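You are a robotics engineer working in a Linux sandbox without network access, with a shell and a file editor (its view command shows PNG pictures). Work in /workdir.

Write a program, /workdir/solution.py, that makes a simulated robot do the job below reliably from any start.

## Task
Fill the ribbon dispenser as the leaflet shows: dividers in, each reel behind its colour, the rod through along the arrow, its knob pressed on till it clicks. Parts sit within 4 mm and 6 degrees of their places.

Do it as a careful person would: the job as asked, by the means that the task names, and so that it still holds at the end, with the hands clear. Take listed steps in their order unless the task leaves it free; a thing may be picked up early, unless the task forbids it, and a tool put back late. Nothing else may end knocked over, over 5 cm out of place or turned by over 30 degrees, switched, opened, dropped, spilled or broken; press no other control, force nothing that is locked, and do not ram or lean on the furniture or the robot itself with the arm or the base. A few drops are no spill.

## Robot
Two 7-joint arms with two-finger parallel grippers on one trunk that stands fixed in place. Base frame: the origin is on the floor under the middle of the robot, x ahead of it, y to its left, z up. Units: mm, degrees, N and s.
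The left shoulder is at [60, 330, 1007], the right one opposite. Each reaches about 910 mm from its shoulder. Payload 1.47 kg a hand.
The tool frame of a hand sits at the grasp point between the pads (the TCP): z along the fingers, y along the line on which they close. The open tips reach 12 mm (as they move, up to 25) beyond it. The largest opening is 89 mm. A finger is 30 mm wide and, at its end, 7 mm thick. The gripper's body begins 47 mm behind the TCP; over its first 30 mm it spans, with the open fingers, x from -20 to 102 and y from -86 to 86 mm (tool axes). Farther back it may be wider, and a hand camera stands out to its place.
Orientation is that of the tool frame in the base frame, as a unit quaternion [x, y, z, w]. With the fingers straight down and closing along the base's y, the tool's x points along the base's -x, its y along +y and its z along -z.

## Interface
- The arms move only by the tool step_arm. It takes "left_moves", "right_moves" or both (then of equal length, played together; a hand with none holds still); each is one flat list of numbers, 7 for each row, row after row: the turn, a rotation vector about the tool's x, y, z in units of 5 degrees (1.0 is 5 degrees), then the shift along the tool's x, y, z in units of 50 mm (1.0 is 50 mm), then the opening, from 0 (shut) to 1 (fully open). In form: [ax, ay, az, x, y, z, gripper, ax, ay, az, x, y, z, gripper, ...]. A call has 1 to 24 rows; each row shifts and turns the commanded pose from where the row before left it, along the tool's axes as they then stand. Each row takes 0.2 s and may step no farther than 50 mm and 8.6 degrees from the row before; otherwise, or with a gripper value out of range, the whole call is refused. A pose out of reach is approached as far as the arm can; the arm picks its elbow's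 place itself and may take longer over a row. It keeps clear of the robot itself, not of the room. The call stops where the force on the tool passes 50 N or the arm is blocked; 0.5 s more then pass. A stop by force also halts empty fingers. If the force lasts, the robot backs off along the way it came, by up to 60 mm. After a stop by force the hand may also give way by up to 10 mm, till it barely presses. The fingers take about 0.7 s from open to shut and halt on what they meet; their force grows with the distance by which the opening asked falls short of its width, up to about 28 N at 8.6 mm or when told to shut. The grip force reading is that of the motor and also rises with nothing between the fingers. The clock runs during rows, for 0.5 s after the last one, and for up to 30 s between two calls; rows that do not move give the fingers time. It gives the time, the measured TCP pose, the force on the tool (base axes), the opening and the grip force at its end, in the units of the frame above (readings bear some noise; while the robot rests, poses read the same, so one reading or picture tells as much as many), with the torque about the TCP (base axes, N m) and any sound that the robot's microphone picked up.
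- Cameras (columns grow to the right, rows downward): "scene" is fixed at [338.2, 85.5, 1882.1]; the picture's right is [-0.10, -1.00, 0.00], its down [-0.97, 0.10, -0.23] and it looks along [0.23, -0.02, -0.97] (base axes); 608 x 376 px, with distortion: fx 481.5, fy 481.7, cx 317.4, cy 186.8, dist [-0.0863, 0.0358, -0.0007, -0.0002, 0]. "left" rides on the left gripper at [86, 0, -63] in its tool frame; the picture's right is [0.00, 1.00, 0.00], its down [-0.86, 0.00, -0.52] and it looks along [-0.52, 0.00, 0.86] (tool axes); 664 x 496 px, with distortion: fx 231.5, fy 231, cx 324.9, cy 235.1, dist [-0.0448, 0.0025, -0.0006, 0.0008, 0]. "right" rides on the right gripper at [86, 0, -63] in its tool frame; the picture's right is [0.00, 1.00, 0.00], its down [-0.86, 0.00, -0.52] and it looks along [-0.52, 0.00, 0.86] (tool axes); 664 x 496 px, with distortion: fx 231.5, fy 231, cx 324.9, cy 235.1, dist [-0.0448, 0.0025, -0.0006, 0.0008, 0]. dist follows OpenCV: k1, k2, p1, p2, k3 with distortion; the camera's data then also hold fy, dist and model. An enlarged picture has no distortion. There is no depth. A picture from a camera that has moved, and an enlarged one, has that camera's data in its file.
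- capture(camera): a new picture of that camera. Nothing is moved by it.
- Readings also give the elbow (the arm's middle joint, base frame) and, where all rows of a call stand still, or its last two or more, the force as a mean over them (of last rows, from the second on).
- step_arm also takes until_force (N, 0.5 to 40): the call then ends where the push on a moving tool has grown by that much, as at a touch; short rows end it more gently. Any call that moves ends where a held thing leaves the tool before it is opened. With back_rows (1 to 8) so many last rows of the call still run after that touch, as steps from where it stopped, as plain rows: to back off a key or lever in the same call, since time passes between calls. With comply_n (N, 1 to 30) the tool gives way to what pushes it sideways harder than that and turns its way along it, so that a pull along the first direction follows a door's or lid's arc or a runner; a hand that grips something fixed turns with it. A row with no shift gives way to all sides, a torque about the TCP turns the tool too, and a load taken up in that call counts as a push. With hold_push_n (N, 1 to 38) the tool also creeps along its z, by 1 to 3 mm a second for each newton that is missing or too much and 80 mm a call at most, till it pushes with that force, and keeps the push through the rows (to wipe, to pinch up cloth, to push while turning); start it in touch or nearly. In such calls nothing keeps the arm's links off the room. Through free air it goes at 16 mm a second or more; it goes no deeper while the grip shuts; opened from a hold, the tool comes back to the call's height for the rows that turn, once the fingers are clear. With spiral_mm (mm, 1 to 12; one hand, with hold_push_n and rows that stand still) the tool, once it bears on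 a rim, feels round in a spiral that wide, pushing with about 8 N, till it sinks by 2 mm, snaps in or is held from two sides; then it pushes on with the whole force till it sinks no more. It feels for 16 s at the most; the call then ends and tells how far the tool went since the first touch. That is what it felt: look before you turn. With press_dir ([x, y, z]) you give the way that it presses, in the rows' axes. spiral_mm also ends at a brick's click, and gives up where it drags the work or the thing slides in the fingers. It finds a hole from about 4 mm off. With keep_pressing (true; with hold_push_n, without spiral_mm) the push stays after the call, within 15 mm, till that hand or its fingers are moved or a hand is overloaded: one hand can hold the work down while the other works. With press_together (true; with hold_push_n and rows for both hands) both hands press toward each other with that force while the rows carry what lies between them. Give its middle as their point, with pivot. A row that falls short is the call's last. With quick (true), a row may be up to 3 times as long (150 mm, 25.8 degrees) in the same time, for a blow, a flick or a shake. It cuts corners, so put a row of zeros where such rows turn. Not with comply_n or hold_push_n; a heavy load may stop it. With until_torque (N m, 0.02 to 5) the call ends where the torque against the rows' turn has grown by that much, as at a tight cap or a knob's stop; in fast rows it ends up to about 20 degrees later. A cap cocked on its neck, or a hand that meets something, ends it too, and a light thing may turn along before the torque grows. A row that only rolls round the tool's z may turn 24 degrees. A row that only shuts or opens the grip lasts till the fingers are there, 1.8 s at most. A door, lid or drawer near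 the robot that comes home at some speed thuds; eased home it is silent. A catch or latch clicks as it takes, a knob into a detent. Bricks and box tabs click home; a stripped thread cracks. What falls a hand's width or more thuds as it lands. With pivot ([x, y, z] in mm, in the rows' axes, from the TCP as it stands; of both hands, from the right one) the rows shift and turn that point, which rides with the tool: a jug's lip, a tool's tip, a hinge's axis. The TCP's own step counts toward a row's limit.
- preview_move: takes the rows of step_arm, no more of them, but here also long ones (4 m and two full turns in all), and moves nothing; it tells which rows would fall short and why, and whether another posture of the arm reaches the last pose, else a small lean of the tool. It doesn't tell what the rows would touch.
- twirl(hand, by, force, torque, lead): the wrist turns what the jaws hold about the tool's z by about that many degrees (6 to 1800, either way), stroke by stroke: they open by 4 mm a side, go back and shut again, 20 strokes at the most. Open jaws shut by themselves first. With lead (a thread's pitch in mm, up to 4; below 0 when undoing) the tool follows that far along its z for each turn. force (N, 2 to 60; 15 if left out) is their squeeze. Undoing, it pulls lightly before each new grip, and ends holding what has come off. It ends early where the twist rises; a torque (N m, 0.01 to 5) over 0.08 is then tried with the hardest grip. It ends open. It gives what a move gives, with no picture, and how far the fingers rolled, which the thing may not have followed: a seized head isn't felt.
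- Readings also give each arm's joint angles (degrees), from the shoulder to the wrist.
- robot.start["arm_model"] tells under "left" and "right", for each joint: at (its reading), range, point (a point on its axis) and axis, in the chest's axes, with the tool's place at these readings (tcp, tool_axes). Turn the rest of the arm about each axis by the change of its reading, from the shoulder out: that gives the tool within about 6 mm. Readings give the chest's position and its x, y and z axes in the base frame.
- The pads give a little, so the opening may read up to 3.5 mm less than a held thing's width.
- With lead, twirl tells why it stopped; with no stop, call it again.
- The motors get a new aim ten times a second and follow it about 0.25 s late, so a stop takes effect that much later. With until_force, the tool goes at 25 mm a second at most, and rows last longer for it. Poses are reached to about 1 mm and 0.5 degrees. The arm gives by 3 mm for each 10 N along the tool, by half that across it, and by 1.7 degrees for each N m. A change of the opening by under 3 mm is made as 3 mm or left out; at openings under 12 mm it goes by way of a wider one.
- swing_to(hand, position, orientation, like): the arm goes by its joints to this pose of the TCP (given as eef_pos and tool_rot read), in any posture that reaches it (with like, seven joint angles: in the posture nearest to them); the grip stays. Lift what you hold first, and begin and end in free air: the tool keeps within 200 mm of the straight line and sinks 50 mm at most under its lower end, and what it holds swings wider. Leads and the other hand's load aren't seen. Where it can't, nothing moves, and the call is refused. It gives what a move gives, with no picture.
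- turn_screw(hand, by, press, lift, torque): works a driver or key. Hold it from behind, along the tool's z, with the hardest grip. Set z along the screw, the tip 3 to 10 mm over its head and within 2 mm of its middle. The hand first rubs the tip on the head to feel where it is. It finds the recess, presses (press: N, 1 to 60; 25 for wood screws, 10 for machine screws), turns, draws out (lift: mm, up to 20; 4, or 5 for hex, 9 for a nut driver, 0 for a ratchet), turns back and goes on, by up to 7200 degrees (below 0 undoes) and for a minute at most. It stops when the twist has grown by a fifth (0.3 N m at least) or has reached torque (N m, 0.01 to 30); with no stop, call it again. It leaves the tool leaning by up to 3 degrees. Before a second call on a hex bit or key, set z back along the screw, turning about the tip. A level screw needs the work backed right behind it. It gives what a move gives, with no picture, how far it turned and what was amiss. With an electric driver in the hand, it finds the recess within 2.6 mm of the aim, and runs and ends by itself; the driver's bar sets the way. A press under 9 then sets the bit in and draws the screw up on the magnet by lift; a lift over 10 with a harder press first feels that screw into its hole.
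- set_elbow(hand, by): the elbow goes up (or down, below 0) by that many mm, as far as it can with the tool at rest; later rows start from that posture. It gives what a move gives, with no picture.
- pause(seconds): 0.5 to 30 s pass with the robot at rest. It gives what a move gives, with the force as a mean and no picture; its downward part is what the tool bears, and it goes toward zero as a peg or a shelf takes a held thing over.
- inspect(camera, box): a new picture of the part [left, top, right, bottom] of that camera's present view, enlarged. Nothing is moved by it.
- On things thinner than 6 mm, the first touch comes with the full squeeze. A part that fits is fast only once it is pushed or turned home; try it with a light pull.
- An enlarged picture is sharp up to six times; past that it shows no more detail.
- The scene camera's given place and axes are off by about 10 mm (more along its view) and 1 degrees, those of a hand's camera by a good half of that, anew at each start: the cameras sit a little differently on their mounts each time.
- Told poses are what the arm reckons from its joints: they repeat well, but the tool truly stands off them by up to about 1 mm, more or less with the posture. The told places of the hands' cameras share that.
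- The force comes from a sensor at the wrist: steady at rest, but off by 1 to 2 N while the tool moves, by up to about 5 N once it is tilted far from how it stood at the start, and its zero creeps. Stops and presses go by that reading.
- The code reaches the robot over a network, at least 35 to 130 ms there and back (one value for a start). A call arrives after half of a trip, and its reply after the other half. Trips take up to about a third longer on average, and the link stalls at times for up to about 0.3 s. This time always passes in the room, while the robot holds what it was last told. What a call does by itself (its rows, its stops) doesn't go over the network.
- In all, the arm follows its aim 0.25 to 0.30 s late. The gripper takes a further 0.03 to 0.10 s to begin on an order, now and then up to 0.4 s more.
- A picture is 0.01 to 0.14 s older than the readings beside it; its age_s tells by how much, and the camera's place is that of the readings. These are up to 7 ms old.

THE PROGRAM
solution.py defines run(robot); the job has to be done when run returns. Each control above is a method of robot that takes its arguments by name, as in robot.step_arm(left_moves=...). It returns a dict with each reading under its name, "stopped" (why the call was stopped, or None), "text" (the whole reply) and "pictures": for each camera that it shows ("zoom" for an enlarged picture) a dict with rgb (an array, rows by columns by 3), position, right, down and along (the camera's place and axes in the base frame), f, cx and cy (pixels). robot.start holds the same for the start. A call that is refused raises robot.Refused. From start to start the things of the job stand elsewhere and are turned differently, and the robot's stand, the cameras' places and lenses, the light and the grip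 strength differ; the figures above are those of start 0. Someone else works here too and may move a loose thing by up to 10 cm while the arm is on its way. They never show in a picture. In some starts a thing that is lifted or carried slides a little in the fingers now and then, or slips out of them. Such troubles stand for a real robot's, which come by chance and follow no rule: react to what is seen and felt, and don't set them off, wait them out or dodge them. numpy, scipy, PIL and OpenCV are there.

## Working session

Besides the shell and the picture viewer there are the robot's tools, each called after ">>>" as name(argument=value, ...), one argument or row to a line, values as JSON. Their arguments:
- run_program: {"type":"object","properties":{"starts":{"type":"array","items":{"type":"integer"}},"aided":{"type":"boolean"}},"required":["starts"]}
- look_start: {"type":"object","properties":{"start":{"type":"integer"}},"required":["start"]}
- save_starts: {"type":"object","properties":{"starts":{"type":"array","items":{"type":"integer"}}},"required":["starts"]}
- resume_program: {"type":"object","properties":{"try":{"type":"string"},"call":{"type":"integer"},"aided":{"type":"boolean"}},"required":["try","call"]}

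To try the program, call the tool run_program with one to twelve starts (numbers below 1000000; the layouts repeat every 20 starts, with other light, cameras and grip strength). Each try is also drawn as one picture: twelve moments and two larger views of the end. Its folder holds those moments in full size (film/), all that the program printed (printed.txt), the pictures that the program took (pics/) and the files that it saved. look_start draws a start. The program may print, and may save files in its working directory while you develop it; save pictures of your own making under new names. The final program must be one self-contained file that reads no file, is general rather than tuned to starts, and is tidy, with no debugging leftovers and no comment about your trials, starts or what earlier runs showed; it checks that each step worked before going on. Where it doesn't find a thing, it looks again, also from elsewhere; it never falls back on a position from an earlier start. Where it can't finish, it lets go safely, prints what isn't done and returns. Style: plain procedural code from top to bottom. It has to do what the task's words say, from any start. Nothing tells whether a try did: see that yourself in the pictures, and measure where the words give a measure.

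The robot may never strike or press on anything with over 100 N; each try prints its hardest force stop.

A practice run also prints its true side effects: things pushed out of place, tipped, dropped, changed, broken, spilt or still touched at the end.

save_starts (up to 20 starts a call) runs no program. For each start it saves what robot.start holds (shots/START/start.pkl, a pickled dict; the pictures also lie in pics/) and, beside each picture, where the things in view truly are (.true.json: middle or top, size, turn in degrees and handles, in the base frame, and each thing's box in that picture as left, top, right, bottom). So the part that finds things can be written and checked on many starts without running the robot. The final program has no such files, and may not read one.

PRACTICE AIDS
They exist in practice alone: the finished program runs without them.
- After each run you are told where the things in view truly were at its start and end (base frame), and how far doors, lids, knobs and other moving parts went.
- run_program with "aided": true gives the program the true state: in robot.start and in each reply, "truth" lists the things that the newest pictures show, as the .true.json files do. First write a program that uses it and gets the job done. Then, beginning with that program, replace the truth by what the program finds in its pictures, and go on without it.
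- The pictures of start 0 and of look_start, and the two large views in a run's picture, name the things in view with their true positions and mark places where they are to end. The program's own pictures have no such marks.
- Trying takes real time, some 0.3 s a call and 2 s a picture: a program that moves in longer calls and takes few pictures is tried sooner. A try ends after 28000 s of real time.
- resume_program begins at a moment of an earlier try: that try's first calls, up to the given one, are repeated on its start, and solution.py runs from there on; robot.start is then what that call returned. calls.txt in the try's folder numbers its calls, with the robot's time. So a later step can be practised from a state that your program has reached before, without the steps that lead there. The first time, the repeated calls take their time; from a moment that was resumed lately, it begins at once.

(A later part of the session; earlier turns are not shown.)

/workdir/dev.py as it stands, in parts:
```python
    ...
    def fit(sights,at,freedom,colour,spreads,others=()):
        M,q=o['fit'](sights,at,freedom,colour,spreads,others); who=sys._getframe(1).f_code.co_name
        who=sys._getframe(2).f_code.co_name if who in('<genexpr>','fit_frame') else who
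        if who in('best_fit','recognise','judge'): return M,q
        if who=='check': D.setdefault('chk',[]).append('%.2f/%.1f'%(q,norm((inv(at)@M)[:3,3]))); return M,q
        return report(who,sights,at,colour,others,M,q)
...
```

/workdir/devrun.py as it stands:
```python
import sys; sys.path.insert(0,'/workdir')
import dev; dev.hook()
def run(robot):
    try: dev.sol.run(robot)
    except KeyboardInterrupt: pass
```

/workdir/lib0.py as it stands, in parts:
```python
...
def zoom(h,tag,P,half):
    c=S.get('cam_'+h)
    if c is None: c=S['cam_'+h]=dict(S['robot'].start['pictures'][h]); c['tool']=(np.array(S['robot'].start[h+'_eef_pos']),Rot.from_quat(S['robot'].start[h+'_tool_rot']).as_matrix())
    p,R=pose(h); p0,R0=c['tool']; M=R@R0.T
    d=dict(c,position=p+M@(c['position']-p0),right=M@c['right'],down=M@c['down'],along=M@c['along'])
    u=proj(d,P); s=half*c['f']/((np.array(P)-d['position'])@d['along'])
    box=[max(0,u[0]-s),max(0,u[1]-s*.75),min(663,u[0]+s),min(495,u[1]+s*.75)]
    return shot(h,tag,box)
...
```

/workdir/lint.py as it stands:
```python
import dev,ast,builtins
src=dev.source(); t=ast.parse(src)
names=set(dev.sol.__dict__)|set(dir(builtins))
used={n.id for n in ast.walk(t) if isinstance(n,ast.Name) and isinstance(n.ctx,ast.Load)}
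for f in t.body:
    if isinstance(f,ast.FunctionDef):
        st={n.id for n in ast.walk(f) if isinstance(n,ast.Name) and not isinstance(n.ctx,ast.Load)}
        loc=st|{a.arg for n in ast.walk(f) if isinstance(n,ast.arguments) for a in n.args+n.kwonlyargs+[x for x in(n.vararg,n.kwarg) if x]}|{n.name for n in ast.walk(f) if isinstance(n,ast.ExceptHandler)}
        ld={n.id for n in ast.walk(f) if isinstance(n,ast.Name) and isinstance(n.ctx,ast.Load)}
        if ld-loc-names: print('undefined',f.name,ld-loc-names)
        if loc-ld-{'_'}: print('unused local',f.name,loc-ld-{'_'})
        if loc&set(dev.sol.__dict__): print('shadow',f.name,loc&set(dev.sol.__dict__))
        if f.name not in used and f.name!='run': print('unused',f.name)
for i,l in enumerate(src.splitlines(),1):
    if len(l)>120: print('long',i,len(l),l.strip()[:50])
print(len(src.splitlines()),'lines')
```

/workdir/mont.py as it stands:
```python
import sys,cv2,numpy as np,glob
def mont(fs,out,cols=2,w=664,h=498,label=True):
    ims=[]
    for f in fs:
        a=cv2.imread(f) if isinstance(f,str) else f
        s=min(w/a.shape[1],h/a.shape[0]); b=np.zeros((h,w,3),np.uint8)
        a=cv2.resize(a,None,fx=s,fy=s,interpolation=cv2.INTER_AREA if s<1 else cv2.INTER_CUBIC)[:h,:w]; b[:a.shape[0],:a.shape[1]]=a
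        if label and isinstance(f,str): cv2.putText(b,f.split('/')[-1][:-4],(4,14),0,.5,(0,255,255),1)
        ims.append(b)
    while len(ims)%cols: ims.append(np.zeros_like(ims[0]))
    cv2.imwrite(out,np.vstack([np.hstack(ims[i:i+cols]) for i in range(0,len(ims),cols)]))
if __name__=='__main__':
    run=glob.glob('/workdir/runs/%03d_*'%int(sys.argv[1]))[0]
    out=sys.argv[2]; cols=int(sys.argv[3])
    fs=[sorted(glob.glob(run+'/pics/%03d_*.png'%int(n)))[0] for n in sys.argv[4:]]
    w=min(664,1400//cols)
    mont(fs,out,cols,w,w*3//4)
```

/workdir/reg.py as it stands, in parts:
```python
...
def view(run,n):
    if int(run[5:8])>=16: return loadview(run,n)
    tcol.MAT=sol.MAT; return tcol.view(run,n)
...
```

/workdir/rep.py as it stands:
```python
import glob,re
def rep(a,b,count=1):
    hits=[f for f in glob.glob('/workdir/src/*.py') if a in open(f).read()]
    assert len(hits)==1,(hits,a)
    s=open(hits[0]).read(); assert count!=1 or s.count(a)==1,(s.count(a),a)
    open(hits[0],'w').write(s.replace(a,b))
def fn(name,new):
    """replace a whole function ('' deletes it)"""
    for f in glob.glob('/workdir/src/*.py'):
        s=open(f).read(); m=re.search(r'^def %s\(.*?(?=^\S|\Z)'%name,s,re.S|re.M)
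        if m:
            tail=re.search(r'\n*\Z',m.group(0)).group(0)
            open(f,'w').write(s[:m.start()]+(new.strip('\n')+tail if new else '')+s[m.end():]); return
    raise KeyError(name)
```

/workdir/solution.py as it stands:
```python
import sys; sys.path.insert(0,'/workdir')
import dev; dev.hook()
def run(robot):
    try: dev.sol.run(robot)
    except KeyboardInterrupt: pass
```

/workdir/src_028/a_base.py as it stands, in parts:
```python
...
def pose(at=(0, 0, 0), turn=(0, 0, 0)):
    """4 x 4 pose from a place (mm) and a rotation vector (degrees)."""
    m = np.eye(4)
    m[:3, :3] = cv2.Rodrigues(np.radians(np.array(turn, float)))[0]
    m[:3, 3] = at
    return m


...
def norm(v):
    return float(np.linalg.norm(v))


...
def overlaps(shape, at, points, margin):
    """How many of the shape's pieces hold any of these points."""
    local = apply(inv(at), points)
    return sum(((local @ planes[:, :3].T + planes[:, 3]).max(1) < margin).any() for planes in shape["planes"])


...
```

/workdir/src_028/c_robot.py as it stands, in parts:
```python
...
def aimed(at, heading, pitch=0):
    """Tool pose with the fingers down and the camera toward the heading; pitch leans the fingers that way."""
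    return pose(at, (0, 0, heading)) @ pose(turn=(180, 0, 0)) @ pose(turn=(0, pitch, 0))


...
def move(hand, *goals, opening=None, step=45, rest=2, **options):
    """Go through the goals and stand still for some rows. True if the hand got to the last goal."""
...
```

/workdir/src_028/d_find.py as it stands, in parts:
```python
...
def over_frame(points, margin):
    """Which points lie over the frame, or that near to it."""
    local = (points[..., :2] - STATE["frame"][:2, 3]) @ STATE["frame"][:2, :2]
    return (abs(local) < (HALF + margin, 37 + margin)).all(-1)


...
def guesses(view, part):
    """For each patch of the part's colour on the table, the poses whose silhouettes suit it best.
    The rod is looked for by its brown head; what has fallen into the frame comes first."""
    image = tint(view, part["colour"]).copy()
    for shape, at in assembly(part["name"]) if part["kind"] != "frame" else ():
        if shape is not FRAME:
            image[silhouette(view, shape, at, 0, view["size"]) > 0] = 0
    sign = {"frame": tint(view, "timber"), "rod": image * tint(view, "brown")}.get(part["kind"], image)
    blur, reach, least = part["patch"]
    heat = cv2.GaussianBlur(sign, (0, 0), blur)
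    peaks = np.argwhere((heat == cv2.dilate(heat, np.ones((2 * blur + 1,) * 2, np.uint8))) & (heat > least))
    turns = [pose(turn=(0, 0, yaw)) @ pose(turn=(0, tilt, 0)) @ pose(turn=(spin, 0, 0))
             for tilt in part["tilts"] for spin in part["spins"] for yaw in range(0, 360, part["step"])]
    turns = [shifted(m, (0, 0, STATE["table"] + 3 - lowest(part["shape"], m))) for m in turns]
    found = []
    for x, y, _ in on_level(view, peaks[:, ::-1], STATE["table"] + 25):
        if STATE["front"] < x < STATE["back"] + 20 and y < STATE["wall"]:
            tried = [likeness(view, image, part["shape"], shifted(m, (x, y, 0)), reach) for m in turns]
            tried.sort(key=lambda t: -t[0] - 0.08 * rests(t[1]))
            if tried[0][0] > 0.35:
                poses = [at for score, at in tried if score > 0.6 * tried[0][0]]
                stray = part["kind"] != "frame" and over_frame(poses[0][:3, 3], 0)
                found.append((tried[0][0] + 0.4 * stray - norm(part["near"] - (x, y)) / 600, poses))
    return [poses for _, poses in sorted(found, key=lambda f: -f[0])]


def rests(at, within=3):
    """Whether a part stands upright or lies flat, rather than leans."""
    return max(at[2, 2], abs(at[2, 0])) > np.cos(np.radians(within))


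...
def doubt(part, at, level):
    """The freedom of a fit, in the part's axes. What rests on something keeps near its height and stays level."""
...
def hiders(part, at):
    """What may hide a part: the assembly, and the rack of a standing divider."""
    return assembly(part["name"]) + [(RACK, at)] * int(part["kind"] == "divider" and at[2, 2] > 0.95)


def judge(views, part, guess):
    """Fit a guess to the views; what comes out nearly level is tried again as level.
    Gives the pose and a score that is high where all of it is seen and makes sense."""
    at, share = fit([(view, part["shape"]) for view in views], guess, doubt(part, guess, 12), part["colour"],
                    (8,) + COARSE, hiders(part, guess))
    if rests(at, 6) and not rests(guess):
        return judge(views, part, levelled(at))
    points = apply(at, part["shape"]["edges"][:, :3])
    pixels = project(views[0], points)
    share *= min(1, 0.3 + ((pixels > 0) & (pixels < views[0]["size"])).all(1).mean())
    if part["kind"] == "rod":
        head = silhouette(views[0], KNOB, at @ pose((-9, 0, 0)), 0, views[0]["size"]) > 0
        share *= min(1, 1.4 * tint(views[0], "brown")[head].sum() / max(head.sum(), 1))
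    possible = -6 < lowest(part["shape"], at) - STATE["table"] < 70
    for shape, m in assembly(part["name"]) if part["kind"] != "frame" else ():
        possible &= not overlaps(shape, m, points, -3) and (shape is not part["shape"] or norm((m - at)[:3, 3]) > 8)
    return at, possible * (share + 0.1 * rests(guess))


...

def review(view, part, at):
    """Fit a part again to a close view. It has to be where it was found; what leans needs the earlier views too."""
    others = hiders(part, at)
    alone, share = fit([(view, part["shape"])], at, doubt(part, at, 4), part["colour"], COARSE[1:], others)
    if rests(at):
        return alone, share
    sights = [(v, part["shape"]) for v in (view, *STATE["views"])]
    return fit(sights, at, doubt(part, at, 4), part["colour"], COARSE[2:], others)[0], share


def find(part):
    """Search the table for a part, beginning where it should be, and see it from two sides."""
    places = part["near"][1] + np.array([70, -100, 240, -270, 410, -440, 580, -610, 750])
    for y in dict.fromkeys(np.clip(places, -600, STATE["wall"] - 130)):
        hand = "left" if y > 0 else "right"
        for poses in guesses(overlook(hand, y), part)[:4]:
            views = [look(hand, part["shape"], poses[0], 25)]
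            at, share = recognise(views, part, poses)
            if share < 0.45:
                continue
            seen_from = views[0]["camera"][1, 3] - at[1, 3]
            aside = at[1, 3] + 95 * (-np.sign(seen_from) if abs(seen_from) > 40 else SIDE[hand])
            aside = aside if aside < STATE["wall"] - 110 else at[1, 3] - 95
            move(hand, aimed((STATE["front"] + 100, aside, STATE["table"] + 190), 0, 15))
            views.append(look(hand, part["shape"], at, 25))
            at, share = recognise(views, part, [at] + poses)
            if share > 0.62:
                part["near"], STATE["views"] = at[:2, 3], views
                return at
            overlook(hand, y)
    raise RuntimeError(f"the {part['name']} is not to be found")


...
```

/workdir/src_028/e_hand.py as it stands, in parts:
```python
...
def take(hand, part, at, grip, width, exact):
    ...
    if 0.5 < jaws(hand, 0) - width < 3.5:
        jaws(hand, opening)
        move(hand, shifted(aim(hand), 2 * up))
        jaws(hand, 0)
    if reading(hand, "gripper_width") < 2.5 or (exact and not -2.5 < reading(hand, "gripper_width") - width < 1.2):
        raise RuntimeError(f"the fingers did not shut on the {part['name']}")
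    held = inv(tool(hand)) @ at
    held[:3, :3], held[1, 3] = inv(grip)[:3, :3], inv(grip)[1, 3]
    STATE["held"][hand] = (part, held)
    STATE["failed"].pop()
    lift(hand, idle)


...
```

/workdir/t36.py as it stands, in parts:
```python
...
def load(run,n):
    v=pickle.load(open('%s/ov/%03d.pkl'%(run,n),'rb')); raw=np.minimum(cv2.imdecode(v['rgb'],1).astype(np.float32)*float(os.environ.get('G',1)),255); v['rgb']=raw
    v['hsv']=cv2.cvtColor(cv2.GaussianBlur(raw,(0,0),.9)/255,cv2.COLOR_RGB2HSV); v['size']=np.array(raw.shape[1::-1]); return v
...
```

```bash
cd /workdir && for s in 122 123 124 125 126 127 128; do python3 - <<E
import glob,pickle
f=sorted(glob.glob('runs/028_start$s/ov/*.pkl'))[-1]; v=pickle.load(open(f,'rb'))
print($s,[(t['name'][-9:],t['centre'],t['yaw'],t['tilt']) for t in v['truth'] if 'knob' in t['name'] or 'rod' in t['name'] or 'frame' in t['name']])
E
done; python3 - <<E
import glob,pickle
f=sorted(glob.glob('runs/028_start126/ov/*.pkl'))[-1]; v=pickle.load(open(f,'rb'))
print([t for t in v['truth'] if 'knob' in t['name']])
E
python3 -c "
from mont import mont
import glob
mont([sorted(glob.glob('runs/028_start%d/pics/*zoom.png'%s))[-1] for s in (126,128)],'my/a1.png',2,700,525)"
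```

```text
122 [('ser frame', [543.0, 43.0, 768.0], -90.0, 0), ('ibbon rod', [543.0, 46.0, 775.0], 0.0, 90), (' end knob', [543.0, -87.0, 775.0], -180.0, 90)]
123 [('ser frame', [489.0, -113.0, 768.0], -90.0, 0), ('ibbon rod', [489.0, -110.0, 775.0], 0.0, 90), (' end knob', [490.0, -243.0, 775.0], 1.0, 90)]
124 [('ser frame', [490.0, 97.0, 768.0], -90.0, 0), ('ibbon rod', [489.0, 100.0, 775.0], 0.0, 90), (' end knob', [490.0, -33.0, 775.0], 0.0, 90)]
125 [('ser frame', [494.0, -104.0, 768.0], -90.0, 0), ('ibbon rod', [493.0, -101.0, 775.0], 0.0, 90), (' end knob', [494.0, -234.0, 775.0], -180.0, 90)]
126 [('ser frame', [593.0, -5.0, 768.0], -90.0, 0), ('ibbon rod', [592.0, -2.0, 775.0], 0.0, 90), (' end knob', [592.0, -135.0, 775.0], 6.0, 90)]
127 [('ser frame', [589.0, -88.0, 768.0], -90.0, 0), ('ibbon rod', [589.0, -85.0, 775.0], 0.0, 90), (' end knob', [589.0, -218.0, 775.0], 2.0, 90)]
128 [('ser frame', [538.0, -49.0, 768.0], -90.0, 0), ('ibbon rod', [537.0, -46.0, 775.0], 0.0, 90), (' end knob', [538.0, -179.0, 775.0], 175.0, 90)]
[{'name': 'rod end knob', 'centre': [592.0, -135.0, 775.0], 'size': [22.0, 22.0, 19.0], 'yaw': 6.0, 'tilt': 90, 'foot_top_z': [764.0, 786.0]}]
```

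View /workdir/my/a1.png

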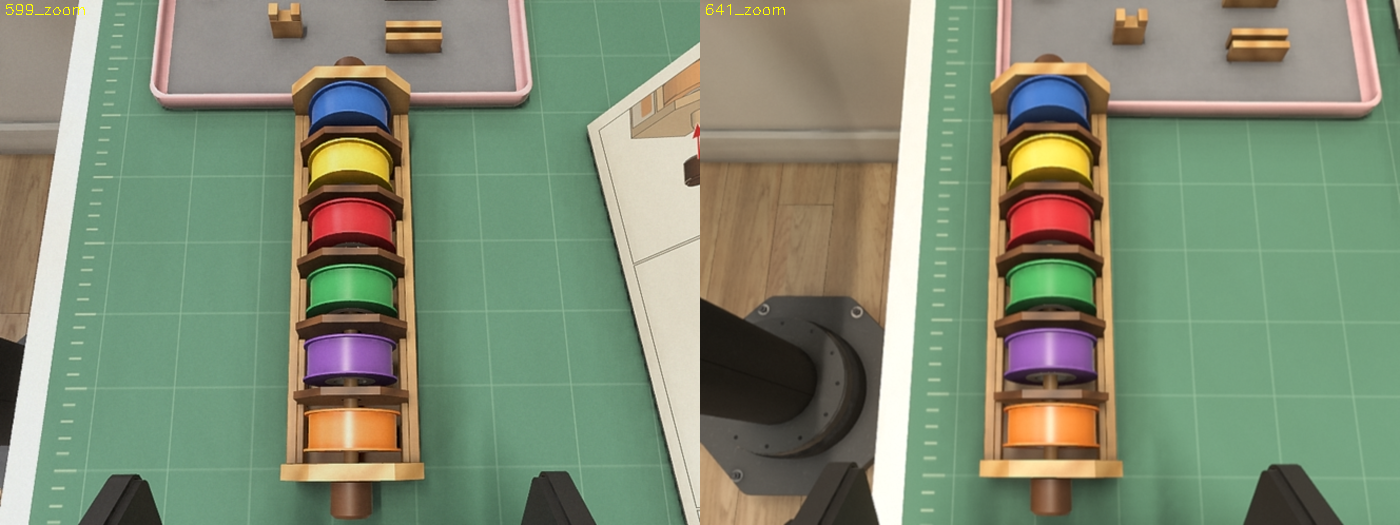

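```bash
cd /workdir && cat > e1.py <<'E'
from rep import *
fn('review','''def review(view, part, at):
    """Fit a part again to a close view. It has to be where it was found; what leans needs the earlier views too.
    A divider in its rack shows little of itself from there, so it keeps the heading that it was found with."""
    others, freedom = hiders(part, at), np.array(doubt(part, at, 4))
    if rests(at):
        freedom *= np.repeat((0.5, 0.1 if part["kind"] == "divider" else 1), 3)
        return fit([(view, part["shape"])], at, freedom, part["colour"], COARSE[3:], others)
    share = fit([(view, part["shape"])], at, freedom, part["colour"], COARSE[1:], others)[1]
    sights = [(v, part["shape"]) for v in (view, *STATE["views"])]
    return fit(sights, at, freedom, part["colour"], COARSE[2:], others)[0], share
''')
rep('''            move(hand, aimed((STATE["front"] + 100, aside, STATE["table"] + 190), 0, 15))
''','''            ahead = 30 if over_frame(at[:3, 3], 0) and part["kind"] != "frame" else 100
            move(hand, aimed((STATE["front"] + ahead, aside, STATE["table"] + 190), 0, 15))
''')
rep('''        possible &= not overlaps(shape, m, points, -3) and (shape is not part["shape"] or norm((m - at)[:3, 3]) > 8)
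''','''        possible &= not overlaps(shape, m, points, -3) and (shape is not part["shape"] or norm((m - at)[:3, 3]) > 8)
        possible &= shape is not DIVIDER or not all(overlaps(shape, m @ pose((x, 0, -3)), points, -1) for x in (-3, 3))
''')
rep('''    The rod is looked for by its brown head; what has fallen into the frame comes first."""''',
'''    The rod is looked for by its brown head. A part that was in the hand may have fallen into the frame, so
    what lies there comes first then, and otherwise last."""''')
rep('''                stray = part["kind"] != "frame" and over_frame(poses[0][:3, 3], 0)
                found.append((tried[0][0] + 0.4 * stray - norm''','''                stray = (part["kind"] != "frame" and over_frame(poses[0][:3, 3], 0)) * (1 if "taken" in part else -1)
                found.append((tried[0][0] + 0.4 * stray - norm''')
rep('''    STATE["held"][hand] = (part, held)
    STATE["failed"].pop()
''','''    STATE["held"][hand], part["taken"] = (part, held), True
    STATE["failed"].pop()
''')
E
python3 e1.py && python3 lint.py; sed -i 's/part\[.near.\]=ctr\[:2\];/part["near"]=ctr[:2]; part["taken"]=True;/' t34.py; time python3 t34.py
```

```text
1594 lines
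no guess runs/015_start14 168
no guess runs/015_start14 181
no guess runs/018_start1 133
015_start14 181 q1 0.83 q2 0.80 e 6.3 tilt 0/90 5s BAD
018_start10 126 q1 0.59 q2 0.55 e 8.5 tilt 0/13 7s BAD
30 cases 2 bad
real	1m22.588s
user	2m40.232s
sys	0m1.160s
```

```bash
cd /workdir && cat devmode.sh final.sh; ./devmode.sh; ls inject.json
```

```text
#!/bin/bash
cd /workdir; cp devrun.py solution.py
#!/bin/bash
cd /workdir; cat src/*.py > solution.py; python -c "import solution" && wc -l solution.py
ls: cannot access 'inject.json': No such file or directory
```

>>> run_program(
  starts=[120,129,130,131,132,133,134,135],
  aided=true,
)

```text
start 120: the program ran to its end; ended at 1057 s after 624 calls; force stops 0; side effects: none; picture: runs/029_start120/film.png
truly, at the start (base frame, mm): dispenser frame middle [581.0, -10.0, 768.0], turned 153.0 degrees; ribbon divider middle [687.0, 426.0, 768.0], turned -90.0 degrees; ribbon divider middle [687.0, 378.0, 768.0], turned -90.0 degrees; ribbon divider middle [687.0, 330.0, 768.0], turned -90.0 degrees; ribbon divider middle [687.0, 282.0, 768.0], turned -90.0 degrees; ribbon divider middle [687.0, 234.0, 768.0], turned -90.0 degrees; blue satin reel middle [670.0, -260.0, 771.0], turned -180.0 degrees; yellow satin reel middle [560.0, -335.0, 771.0], turned -180.0 degrees; red satin reel middle [560.0, -185.0, 771.0], turned -180.0 degrees; green satin reel middle [670.0, -185.0, 771.0], turned -180.0 degrees; purple satin reel middle [670.0, -335.0, 771.0], turned -180.0 degrees; orange satin reel middle [560.0, -260.0, 771.0], turned -180.0 degrees; ribbon rod middle [594.0, 330.0, 763.0], turned 0.0 degrees; rod end knob middle [535.0, 290.0, 762.0], turned -82.0 degrees; pink parts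 tray middle [635.0, 330.0, 752.0], turned -90.0 degrees
truly, at the end (base frame, mm): dispenser frame middle [539.0, 40.0, 768.0], turned -90.0 degrees; ribbon divider middle [539.0, 78.0, 773.0], turned -90.0 degrees; ribbon divider middle [539.0, 116.0, 773.0], turned -90.0 degrees; ribbon divider middle [540.0, 40.0, 773.0], turned -90.0 degrees; ribbon divider middle [539.0, -35.0, 773.0], turned -90.0 degrees; ribbon divider middle [539.0, 2.0, 773.0], turned -90.0 degrees; blue satin reel middle [540.0, 136.0, 776.0], turned 180.0 degrees; yellow satin reel middle [539.0, 97.0, 776.0], turned 180.0 degrees; red satin reel middle [539.0, 59.0, 776.0], turned 0.0 degrees; green satin reel middle [539.0, 21.0, 776.0], turned 0.0 degrees; purple satin reel middle [540.0, -17.0, 776.0], turned 0.0 degrees; orange satin reel middle [539.0, -56.0, 776.0], turned 0.0 degrees; ribbon rod middle [539.0, 43.0, 775.0], turned 0.0 degrees; rod end knob middle [538.0, -90.0, 775.0], turned 179.0 degrees; pink parts tray middle [635.0, 330.0, 752.0], turned -90.0 degrees; white reel tray middle [630.0, -260.0, 746.0], turned -90.0 degrees
Trouble: the frame slipped out.
The dispenser is filled.

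start 129: the program ran to its end; ended at 923 s after 545 calls; force stops 0; side effects: none; picture: runs/029_start129/film.png
truly, at the start (base frame, mm): dispenser frame middle [488.0, -119.0, 768.0], turned -76.0 degrees; ribbon divider middle [539.0, 276.0, 768.0], turned -91.0 degrees; ribbon divider middle [538.0, 228.0, 768.0], turned -91.0 degrees; ribbon divider middle [537.0, 180.0, 768.0], turned -91.0 degrees; ribbon divider middle [536.0, 132.0, 768.0], turned -91.0 degrees; ribbon divider middle [535.0, 84.0, 768.0], turned -91.0 degrees; blue satin reel middle [508.0, -399.0, 771.0], turned -178.0 degrees; yellow satin reel middle [400.0, -477.0, 771.0], turned -178.0 degrees; red satin reel middle [396.0, -327.0, 771.0], turned -178.0 degrees; green satin reel middle [506.0, -324.0, 771.0], turned -178.0 degrees; purple satin reel middle [510.0, -474.0, 771.0], turned -178.0 degrees; orange satin reel middle [398.0, -402.0, 771.0], turned -178.0 degrees; ribbon rod middle [444.0, 181.0, 763.0], turned -1.0 degrees; rod end knob middle [384.0, 143.0, 762.0], turned -83.0 degrees; pink parts tray middle [485.0, 181.0, 752.0], turned -91.0 degrees; white reel tray middle [468.0, -400.0, 746.0], turned -88.0 degrees
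truly, at the end (base frame, mm): dispenser frame middle [496.0, -108.0, 768.0], turned -90.0 degrees; ribbon divider middle [496.0, -108.0, 773.0], turned -90.0 degrees; ribbon divider middle [496.0, -32.0, 773.0], turned -90.0 degrees; ribbon divider middle [496.0, -70.0, 773.0], turned -91.0 degrees; ribbon divider middle [495.0, -184.0, 773.0], turned -90.0 degrees; ribbon divider middle [495.0, -145.0, 773.0], turned -90.0 degrees; blue satin reel middle [495.0, -13.0, 776.0], turned 0.0 degrees; yellow satin reel middle [496.0, -51.0, 776.0], turned 0.0 degrees; red satin reel middle [496.0, -90.0, 776.0], turned -1.0 degrees; green satin reel middle [496.0, -128.0, 776.0], turned 0.0 degrees; purple satin reel middle [495.0, -166.0, 776.0], turned 0.0 degrees; orange satin reel middle [495.0, -203.0, 776.0], turned -1.0 degrees; ribbon rod middle [495.0, -105.0, 775.0], turned 0.0 degrees; rod end knob middle [494.0, -238.0, 775.0], turned 0.0 degrees; white reel tray middle [468.0, -400.0, 746.0], turned -88.0 degrees; pink parts tray middle [485.0, 181.0, 752.0], turned -91.0 degrees
The dispenser is filled.

start 130: the program ran to its end; ended at 948 s after 547 calls; force stops 0; side effects: none; picture: runs/029_start130/film.png
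truly, at the start (base frame, mm): dispenser frame middle [467.0, 32.0, 768.0], turned 102.0 degrees; ribbon divider middle [585.0, 430.0, 768.0], turned -91.0 degrees; ribbon divider middle [584.0, 382.0, 768.0], turned -91.0 degrees; ribbon divider middle [583.0, 334.0, 768.0], turned -91.0 degrees; ribbon divider middle [582.0, 286.0, 768.0], turned -91.0 degrees; ribbon divider middle [582.0, 238.0, 768.0], turned -91.0 degrees; blue satin reel middle [589.0, -254.0, 771.0], turned 180.0 degrees; yellow satin reel middle [479.0, -329.0, 771.0], turned 180.0 degrees; red satin reel middle [479.0, -179.0, 771.0], turned 180.0 degrees; green satin reel middle [589.0, -179.0, 771.0], turned 180.0 degrees; purple satin reel middle [589.0, -329.0, 771.0], turned 180.0 degrees; orange satin reel middle [479.0, -254.0, 771.0], turned 180.0 degrees; ribbon rod middle [490.0, 335.0, 763.0], turned -1.0 degrees; rod end knob middle [430.0, 296.0, 762.0], turned -83.0 degrees; pink parts tray middle [531.0, 335.0, 752.0], turned -91.0 degrees; white reel tray middle [549.0, -254.0, 746.0], turned -90.0 degrees
truly, at the end (base frame, mm): dispenser frame middle [543.0, 44.0, 768.0], turned -90.0 degrees; ribbon divider middle [543.0, 44.0, 773.0], turned -90.0 degrees; ribbon divider middle [543.0, 121.0, 773.0], turned -90.0 degrees; ribbon divider middle [543.0, 83.0, 773.0], turned -90.0 degrees; ribbon divider middle [543.0, 7.0, 773.0], turned -90.0 degrees; ribbon divider middle [543.0, -31.0, 773.0], turned -89.0 degrees; blue satin reel middle [542.0, 138.0, 776.0], turned 0.0 degrees; yellow satin reel middle [543.0, 102.0, 776.0], turned 0.0 degrees; red satin reel middle [543.0, 63.0, 776.0], turned 0.0 degrees; green satin reel middle [542.0, 25.0, 776.0],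 turned 0.0 degrees; purple satin reel middle [543.0, -13.0, 776.0], turned 0.0 degrees; orange satin reel middle [543.0, -51.0, 776.0], turned 0.0 degrees; ribbon rod middle [542.0, 47.0, 775.0], turned 0.0 degrees; rod end knob middle [543.0, -86.0, 775.0], turned 0.0 degrees; pink parts tray middle [531.0, 335.0, 752.0], turned -91.0 degrees; white reel tray middle [549.0, -254.0, 746.0], turned -90.0 degrees
The dispenser is filled.

start 131: the program ran to its end; ended at 969 s after 571 calls; force stops 0; side effects: none; picture: runs/029_start131/film.png
truly, at the start (base frame, mm): dispenser frame middle [509.0, -53.0, 768.0], turned 50.0 degrees; ribbon divider middle [637.0, 326.0, 768.0], turned -90.0 degrees; ribbon divider middle [637.0, 278.0, 768.0], turned -90.0 degrees; ribbon divider middle [637.0, 230.0, 768.0], turned -90.0 degrees; ribbon divider middle [637.0, 182.0, 768.0], turned -90.0 degrees; ribbon divider middle [637.0, 134.0, 768.0], turned -90.0 degrees; blue satin reel middle [634.0, -337.0, 771.0], turned 180.0 degrees; yellow satin reel middle [524.0, -412.0, 771.0], turned 180.0 degrees; red satin reel middle [525.0, -262.0, 771.0], turned 180.0 degrees; green satin reel middle [635.0, -262.0, 771.0], turned 180.0 degrees; purple satin reel middle [634.0, -412.0, 771.0], turned 180.0 degrees; orange satin reel middle [524.0, -337.0, 771.0], turned 180.0 degrees; ribbon rod middle [544.0, 230.0, 763.0], turned 0.0 degrees; rod end knob middle [485.0, 190.0, 762.0], turned -82.0 degrees; white reel tray middle [594.0, -337.0, 746.0], turned -90.0 degrees
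truly, at the end (base frame, mm): dispenser frame middle [594.0, -51.0, 768.0], turned -90.0 degrees; ribbon divider middle [593.0, -51.0, 773.0], turned -90.0 degrees; ribbon divider middle [594.0, -12.0, 773.0], turned -91.0 degrees; ribbon divider middle [594.0, 25.0, 773.0], turned -91.0 degrees; ribbon divider middle [593.0, -126.0, 773.0], turned -90.0 degrees; ribbon divider middle [593.0, -89.0, 773.0], turned -90.0 degrees; blue satin reel middle [594.0, 43.0, 776.0], turned 180.0 degrees; yellow satin reel middle [594.0, 6.0, 776.0], turned 180.0 degrees; red satin reel middle [594.0, -32.0, 776.0], turned 180.0 degrees; green satin reel middle [593.0, -70.0, 776.0], turned 179.0 degrees; purple satin reel middle [594.0, -108.0, 776.0], turned 180.0 degrees; orange satin reel middle [593.0, -146.0, 776.0], turned 180.0 degrees; ribbon rod middle [593.0, -48.0, 775.0], turned 0.0 degrees; rod end knob middle [593.0, -181.0, 775.0], turned 0.0 degrees; white reel tray middle [594.0, -337.0, 746.0], turned -90.0 degrees; pink parts tray middle [585.0, 230.0, 752.0], turned -90.0 degrees
Trouble: the divider 1 slipped out.
The dispenser is filled.

start 132: the program ran to its end; ended at 907 s after 551 calls; force stops 0; side effects: none; picture: runs/029_start132/film.png
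truly, at the start (base frame, mm): dispenser frame middle [490.0, -114.0, 768.0], turned 65.0 degrees; ribbon divider middle [535.0, 279.0, 768.0], turned -90.0 degrees; ribbon divider middle [535.0, 231.0, 768.0], turned -90.0 degrees; ribbon divider middle [535.0, 183.0, 768.0], turned -90.0 degrees; ribbon divider middle [536.0, 135.0, 768.0], turned -90.0 degrees; ribbon divider middle [536.0, 87.0, 768.0], turned -90.0 degrees; blue satin reel middle [520.0, -410.0, 771.0], turned -180.0 degrees; yellow satin reel middle [410.0, -485.0, 771.0], turned -180.0 degrees; red satin reel middle [410.0, -335.0, 771.0], turned -180.0 degrees; green satin reel middle [520.0, -335.0, 771.0], turned -180.0 degrees; purple satin reel middle [520.0, -485.0, 771.0], turned -180.0 degrees; orange satin reel middle [410.0, -410.0, 771.0], turned -180.0 degrees; ribbon rod middle [443.0, 182.0, 763.0], turned 0.0 degrees; rod end knob middle [384.0, 142.0, 762.0], turned -81.0 degrees; white reel tray middle [480.0, -410.0, 746.0], turned -90.0 degrees; pink parts tray middle [483.0, 182.0, 752.0], turned -90.0 degrees
truly, at the end (base frame, mm): dispenser frame middle [492.0, -112.0, 768.0], turned -90.0 degrees; ribbon divider middle [492.0, -112.0, 773.0], turned -90.0 degrees; ribbon divider middle [493.0, -36.0, 773.0], turned -90.0 degrees; ribbon divider middle [492.0, -74.0, 773.0], turned -90.0 degrees; ribbon divider middle [492.0, -188.0, 773.0], turned -90.0 degrees; ribbon divider middle [492.0, -151.0, 773.0], turned -90.0 degrees; blue satin reel middle [493.0, -18.0, 776.0], turned 0.0 degrees; yellow satin reel middle [492.0, -56.0, 776.0], turned 0.0 degrees; red satin reel middle [492.0, -95.0, 776.0], turned 0.0 degrees; green satin reel middle [493.0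, -132.0, 776.0], turned 0.0 degrees; purple satin reel middle [492.0, -171.0, 776.0], turned 0.0 degrees; orange satin reel middle [492.0, -209.0, 776.0], turned 0.0 degrees; ribbon rod middle [491.0, -110.0, 775.0], turned 0.0 degrees; rod end knob middle [491.0, -242.0, 775.0], turned 0.0 degrees; white reel tray middle [481.0, -410.0, 746.0], turned -90.0 degrees; pink parts tray middle [483.0, 183.0, 752.0], turned -89.0 degrees
The dispenser is filled.

start 133: the program ran to its end; ended at 893 s after 545 calls; force stops 0; side effects: none; picture: runs/029_start133/film.png
truly, at the start (base frame, mm): dispenser frame middle [513.0, -79.0, 768.0], turned -40.0 degrees; ribbon divider middle [637.0, 326.0, 768.0], turned -90.0 degrees; ribbon divider middle [637.0, 278.0, 768.0], turned -90.0 degrees; ribbon divider middle [637.0, 230.0, 768.0], turned -90.0 degrees; ribbon divider middle [637.0, 182.0, 768.0], turned -90.0 degrees; ribbon divider middle [637.0, 134.0, 768.0], turned -90.0 degrees; blue satin reel middle [616.0, -354.0, 771.0], turned 176.0 degrees; yellow satin reel middle [501.0, -421.0, 771.0], turned 176.0 degrees; red satin reel middle [511.0, -272.0, 771.0], turned 176.0 degrees; green satin reel middle [621.0, -279.0, 771.0], turned 176.0 degrees; purple satin reel middle [611.0, -429.0, 771.0], turned 176.0 degrees; orange satin reel middle [506.0, -347.0, 771.0], turned 176.0 degrees; ribbon rod middle [544.0, 230.0, 763.0], turned 0.0 degrees; rod end knob middle [485.0, 190.0, 762.0], turned -82.0 degrees; white reel tray middle [576.0, -351.0, 746.0], turned -94.0 degrees
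truly, at the end (base frame, mm): dispenser frame middle [593.0, -48.0, 768.0], turned -90.0 degrees; ribbon divider middle [593.0, 28.0, 773.0], turned -90.0 degrees; ribbon divider middle [593.0, -10.0, 773.0], turned -90.0 degrees; ribbon divider middle [593.0, -48.0, 773.0], turned -90.0 degrees; ribbon divider middle [593.0, -124.0, 773.0], turned -90.0 degrees; ribbon divider middle [593.0, -86.0, 773.0], turned -90.0 degrees; blue satin reel middle [593.0, 47.0, 776.0], turned 180.0 degrees; yellow satin reel middle [592.0, 8.0, 776.0], turned -180.0 degrees; red satin reel middle [592.0, -30.0, 776.0], turned 0.0 degrees; green satin reel middle [592.0, -67.0, 776.0], turned 0.0 degrees; purple satin reel middle [593.0, -105.0, 776.0], turned 0.0 degrees; orange satin reel middle [592.0, -144.0, 776.0], turned 0.0 degrees; ribbon rod middle [592.0, -46.0, 775.0], turned 0.0 degrees; rod end knob middle [592.0, -178.0, 775.0], turned 180.0 degrees; white reel tray middle [576.0, -351.0, 746.0], turned -94.0 degrees; pink parts tray middle [584.0, 230.0, 752.0], turned -90.0 degrees
The dispenser is filled.

start 134: the program ran to its end; ended at 956 s after 575 calls; force stops 0; side effects: none; picture: runs/029_start134/film.png
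truly, at the start (base frame, mm): dispenser frame middle [638.0, -15.0, 768.0], turned -175.0 degrees; ribbon divider middle [737.0, 426.0, 768.0], turned -90.0 degrees; ribbon divider middle [737.0, 378.0, 768.0], turned -90.0 degrees; ribbon divider middle [737.0, 330.0, 768.0], turned -90.0 degrees; ribbon divider middle [737.0, 282.0, 768.0], turned -90.0 degrees; ribbon divider middle [737.0, 234.0, 768.0], turned -90.0 degrees; blue satin reel middle [715.0, -243.0, 771.0], turned -175.0 degrees; yellow satin reel middle [612.0, -327.0, 771.0], turned -175.0 degrees; red satin reel middle [600.0, -177.0, 771.0], turned -175.0 degrees; green satin reel middle [709.0, -168.0, 771.0], turned -175.0 degrees; purple satin reel middle [722.0, -318.0, 771.0], turned -175.0 degrees; orange satin reel middle [606.0, -252.0, 771.0], turned -175.0 degrees; ribbon rod middle [644.0, 330.0, 763.0], turned 0.0 degrees; rod end knob middle [585.0, 290.0, 762.0], turned -82.0 degrees
truly, at the end (base frame, mm): dispenser frame middle [588.0, 40.0, 768.0], turned -90.0 degrees; ribbon divider middle [588.0, 40.0, 773.0], turned -90.0 degrees; ribbon divider middle [588.0, 116.0, 773.0], turned -90.0 degrees; ribbon divider middle [588.0, 79.0, 773.0], turned -89.0 degrees; ribbon divider middle [589.0, -36.0, 773.0], turned -90.0 degrees; ribbon divider middle [589.0, 3.0, 773.0], turned -90.0 degrees; blue satin reel middle [589.0, 135.0, 776.0], turned -180.0 degrees; yellow satin reel middle [589.0, 97.0, 776.0], turned -180.0 degrees; red satin reel middle [589.0, 59.0, 776.0], turned -180.0 degrees; green satin reel middle [589.0, 21.0, 776.0], turned 0.0 degrees; purple satin reel middle [589.0, -17.0, 776.0], turned 1.0 degrees; orange satin reel middle [589.0, -54.0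, 776.0], turned 0.0 degrees; ribbon rod middle [587.0, 43.0, 775.0], turned 0.0 degrees; rod end knob middle [588.0, -90.0, 775.0], turned 180.0 degrees; pink parts tray middle [685.0, 329.0, 752.0], turned -90.0 degrees; white reel tray middle [677.0, -246.0, 746.0], turned -85.0 degrees
The dispenser is filled.

start 135: the program ran to its end; ended at 1017 s after 580 calls; force stops 0; side effects: none; picture: runs/029_start135/film.png
truly, at the start (base frame, mm): dispenser frame middle [582.0, -122.0, 768.0], turned -160.0 degrees; ribbon divider middle [687.0, 276.0, 768.0], turned -90.0 degrees; ribbon divider middle [687.0, 228.0, 768.0], turned -90.0 degrees; ribbon divider middle [687.0, 180.0, 768.0], turned -90.0 degrees; ribbon divider middle [687.0, 132.0, 768.0], turned -90.0 degrees; ribbon divider middle [687.0, 84.0, 768.0], turned -90.0 degrees; blue satin reel middle [671.0, -393.0, 771.0], turned 178.0 degrees; yellow satin reel middle [558.0, -463.0, 771.0], turned 178.0 degrees; red satin reel middle [564.0, -314.0, 771.0], turned 178.0 degrees; green satin reel middle [674.0, -318.0, 771.0], turned 178.0 degrees; purple satin reel middle [668.0, -468.0, 771.0], turned 178.0 degrees; orange satin reel middle [561.0, -388.0, 771.0], turned 178.0 degrees; ribbon rod middle [594.0, 180.0, 763.0], turned 0.0 degrees; rod end knob middle [535.0, 140.0, 762.0], turned -82.0 degrees; pink parts tray middle [635.0, 180.0, 752.0], turned -90.0 degrees; white reel tray middle [631.0, -391.0, 746.0], turned -92.0 degrees
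truly, at the end (base frame, mm): dispenser frame middle [537.0, -95.0, 768.0], turned -89.0 degrees; ribbon divider middle [536.0, -57.0, 773.0], turned -89.0 degrees; ribbon divider middle [536.0, -19.0, 773.0], turned -89.0 degrees; ribbon divider middle [537.0, -133.0, 773.0], turned -89.0 degrees; ribbon divider middle [537.0, -171.0, 773.0], turned -89.0 degrees; ribbon divider middle [536.0, -95.0, 773.0], turned -89.0 degrees; blue satin reel middle [537.0, 1.0, 776.0], turned -180.0 degrees; yellow satin reel middle [537.0, -38.0, 776.0], turned -180.0 degrees; red satin reel middle [537.0, -77.0, 776.0], turned -180.0 degrees; green satin reel middle [537.0, -114.0, 776.0], turned 1.0 degrees; purple satin reel middle [537.0, -152.0, 776.0], turned 0.0 degrees; orange satin reel middle [538.0, -190.0, 776.0], turned 0.0 degrees; ribbon rod middle [536.0, -92.0, 775.0], turned 1.0 degrees; rod end knob middle [538.0, -225.0, 775.0], turned 2.0 degrees; white reel tray middle [631.0, -391.0, 746.0], turned -92.0 degrees; pink parts tray middle [635.0, 180.0, 752.0], turned -90.0 degrees
The dispenser is filled.
```

```bash
cd /workdir && rm -rf src_028 && cp -r src src_029 && echo '{"seed":7,"divider":0.3,"lift":0.3,"carry":1,"end":0.7,"max":2,"stop":"insert_reel"}' > inject.json
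```

```text
(no output)
```

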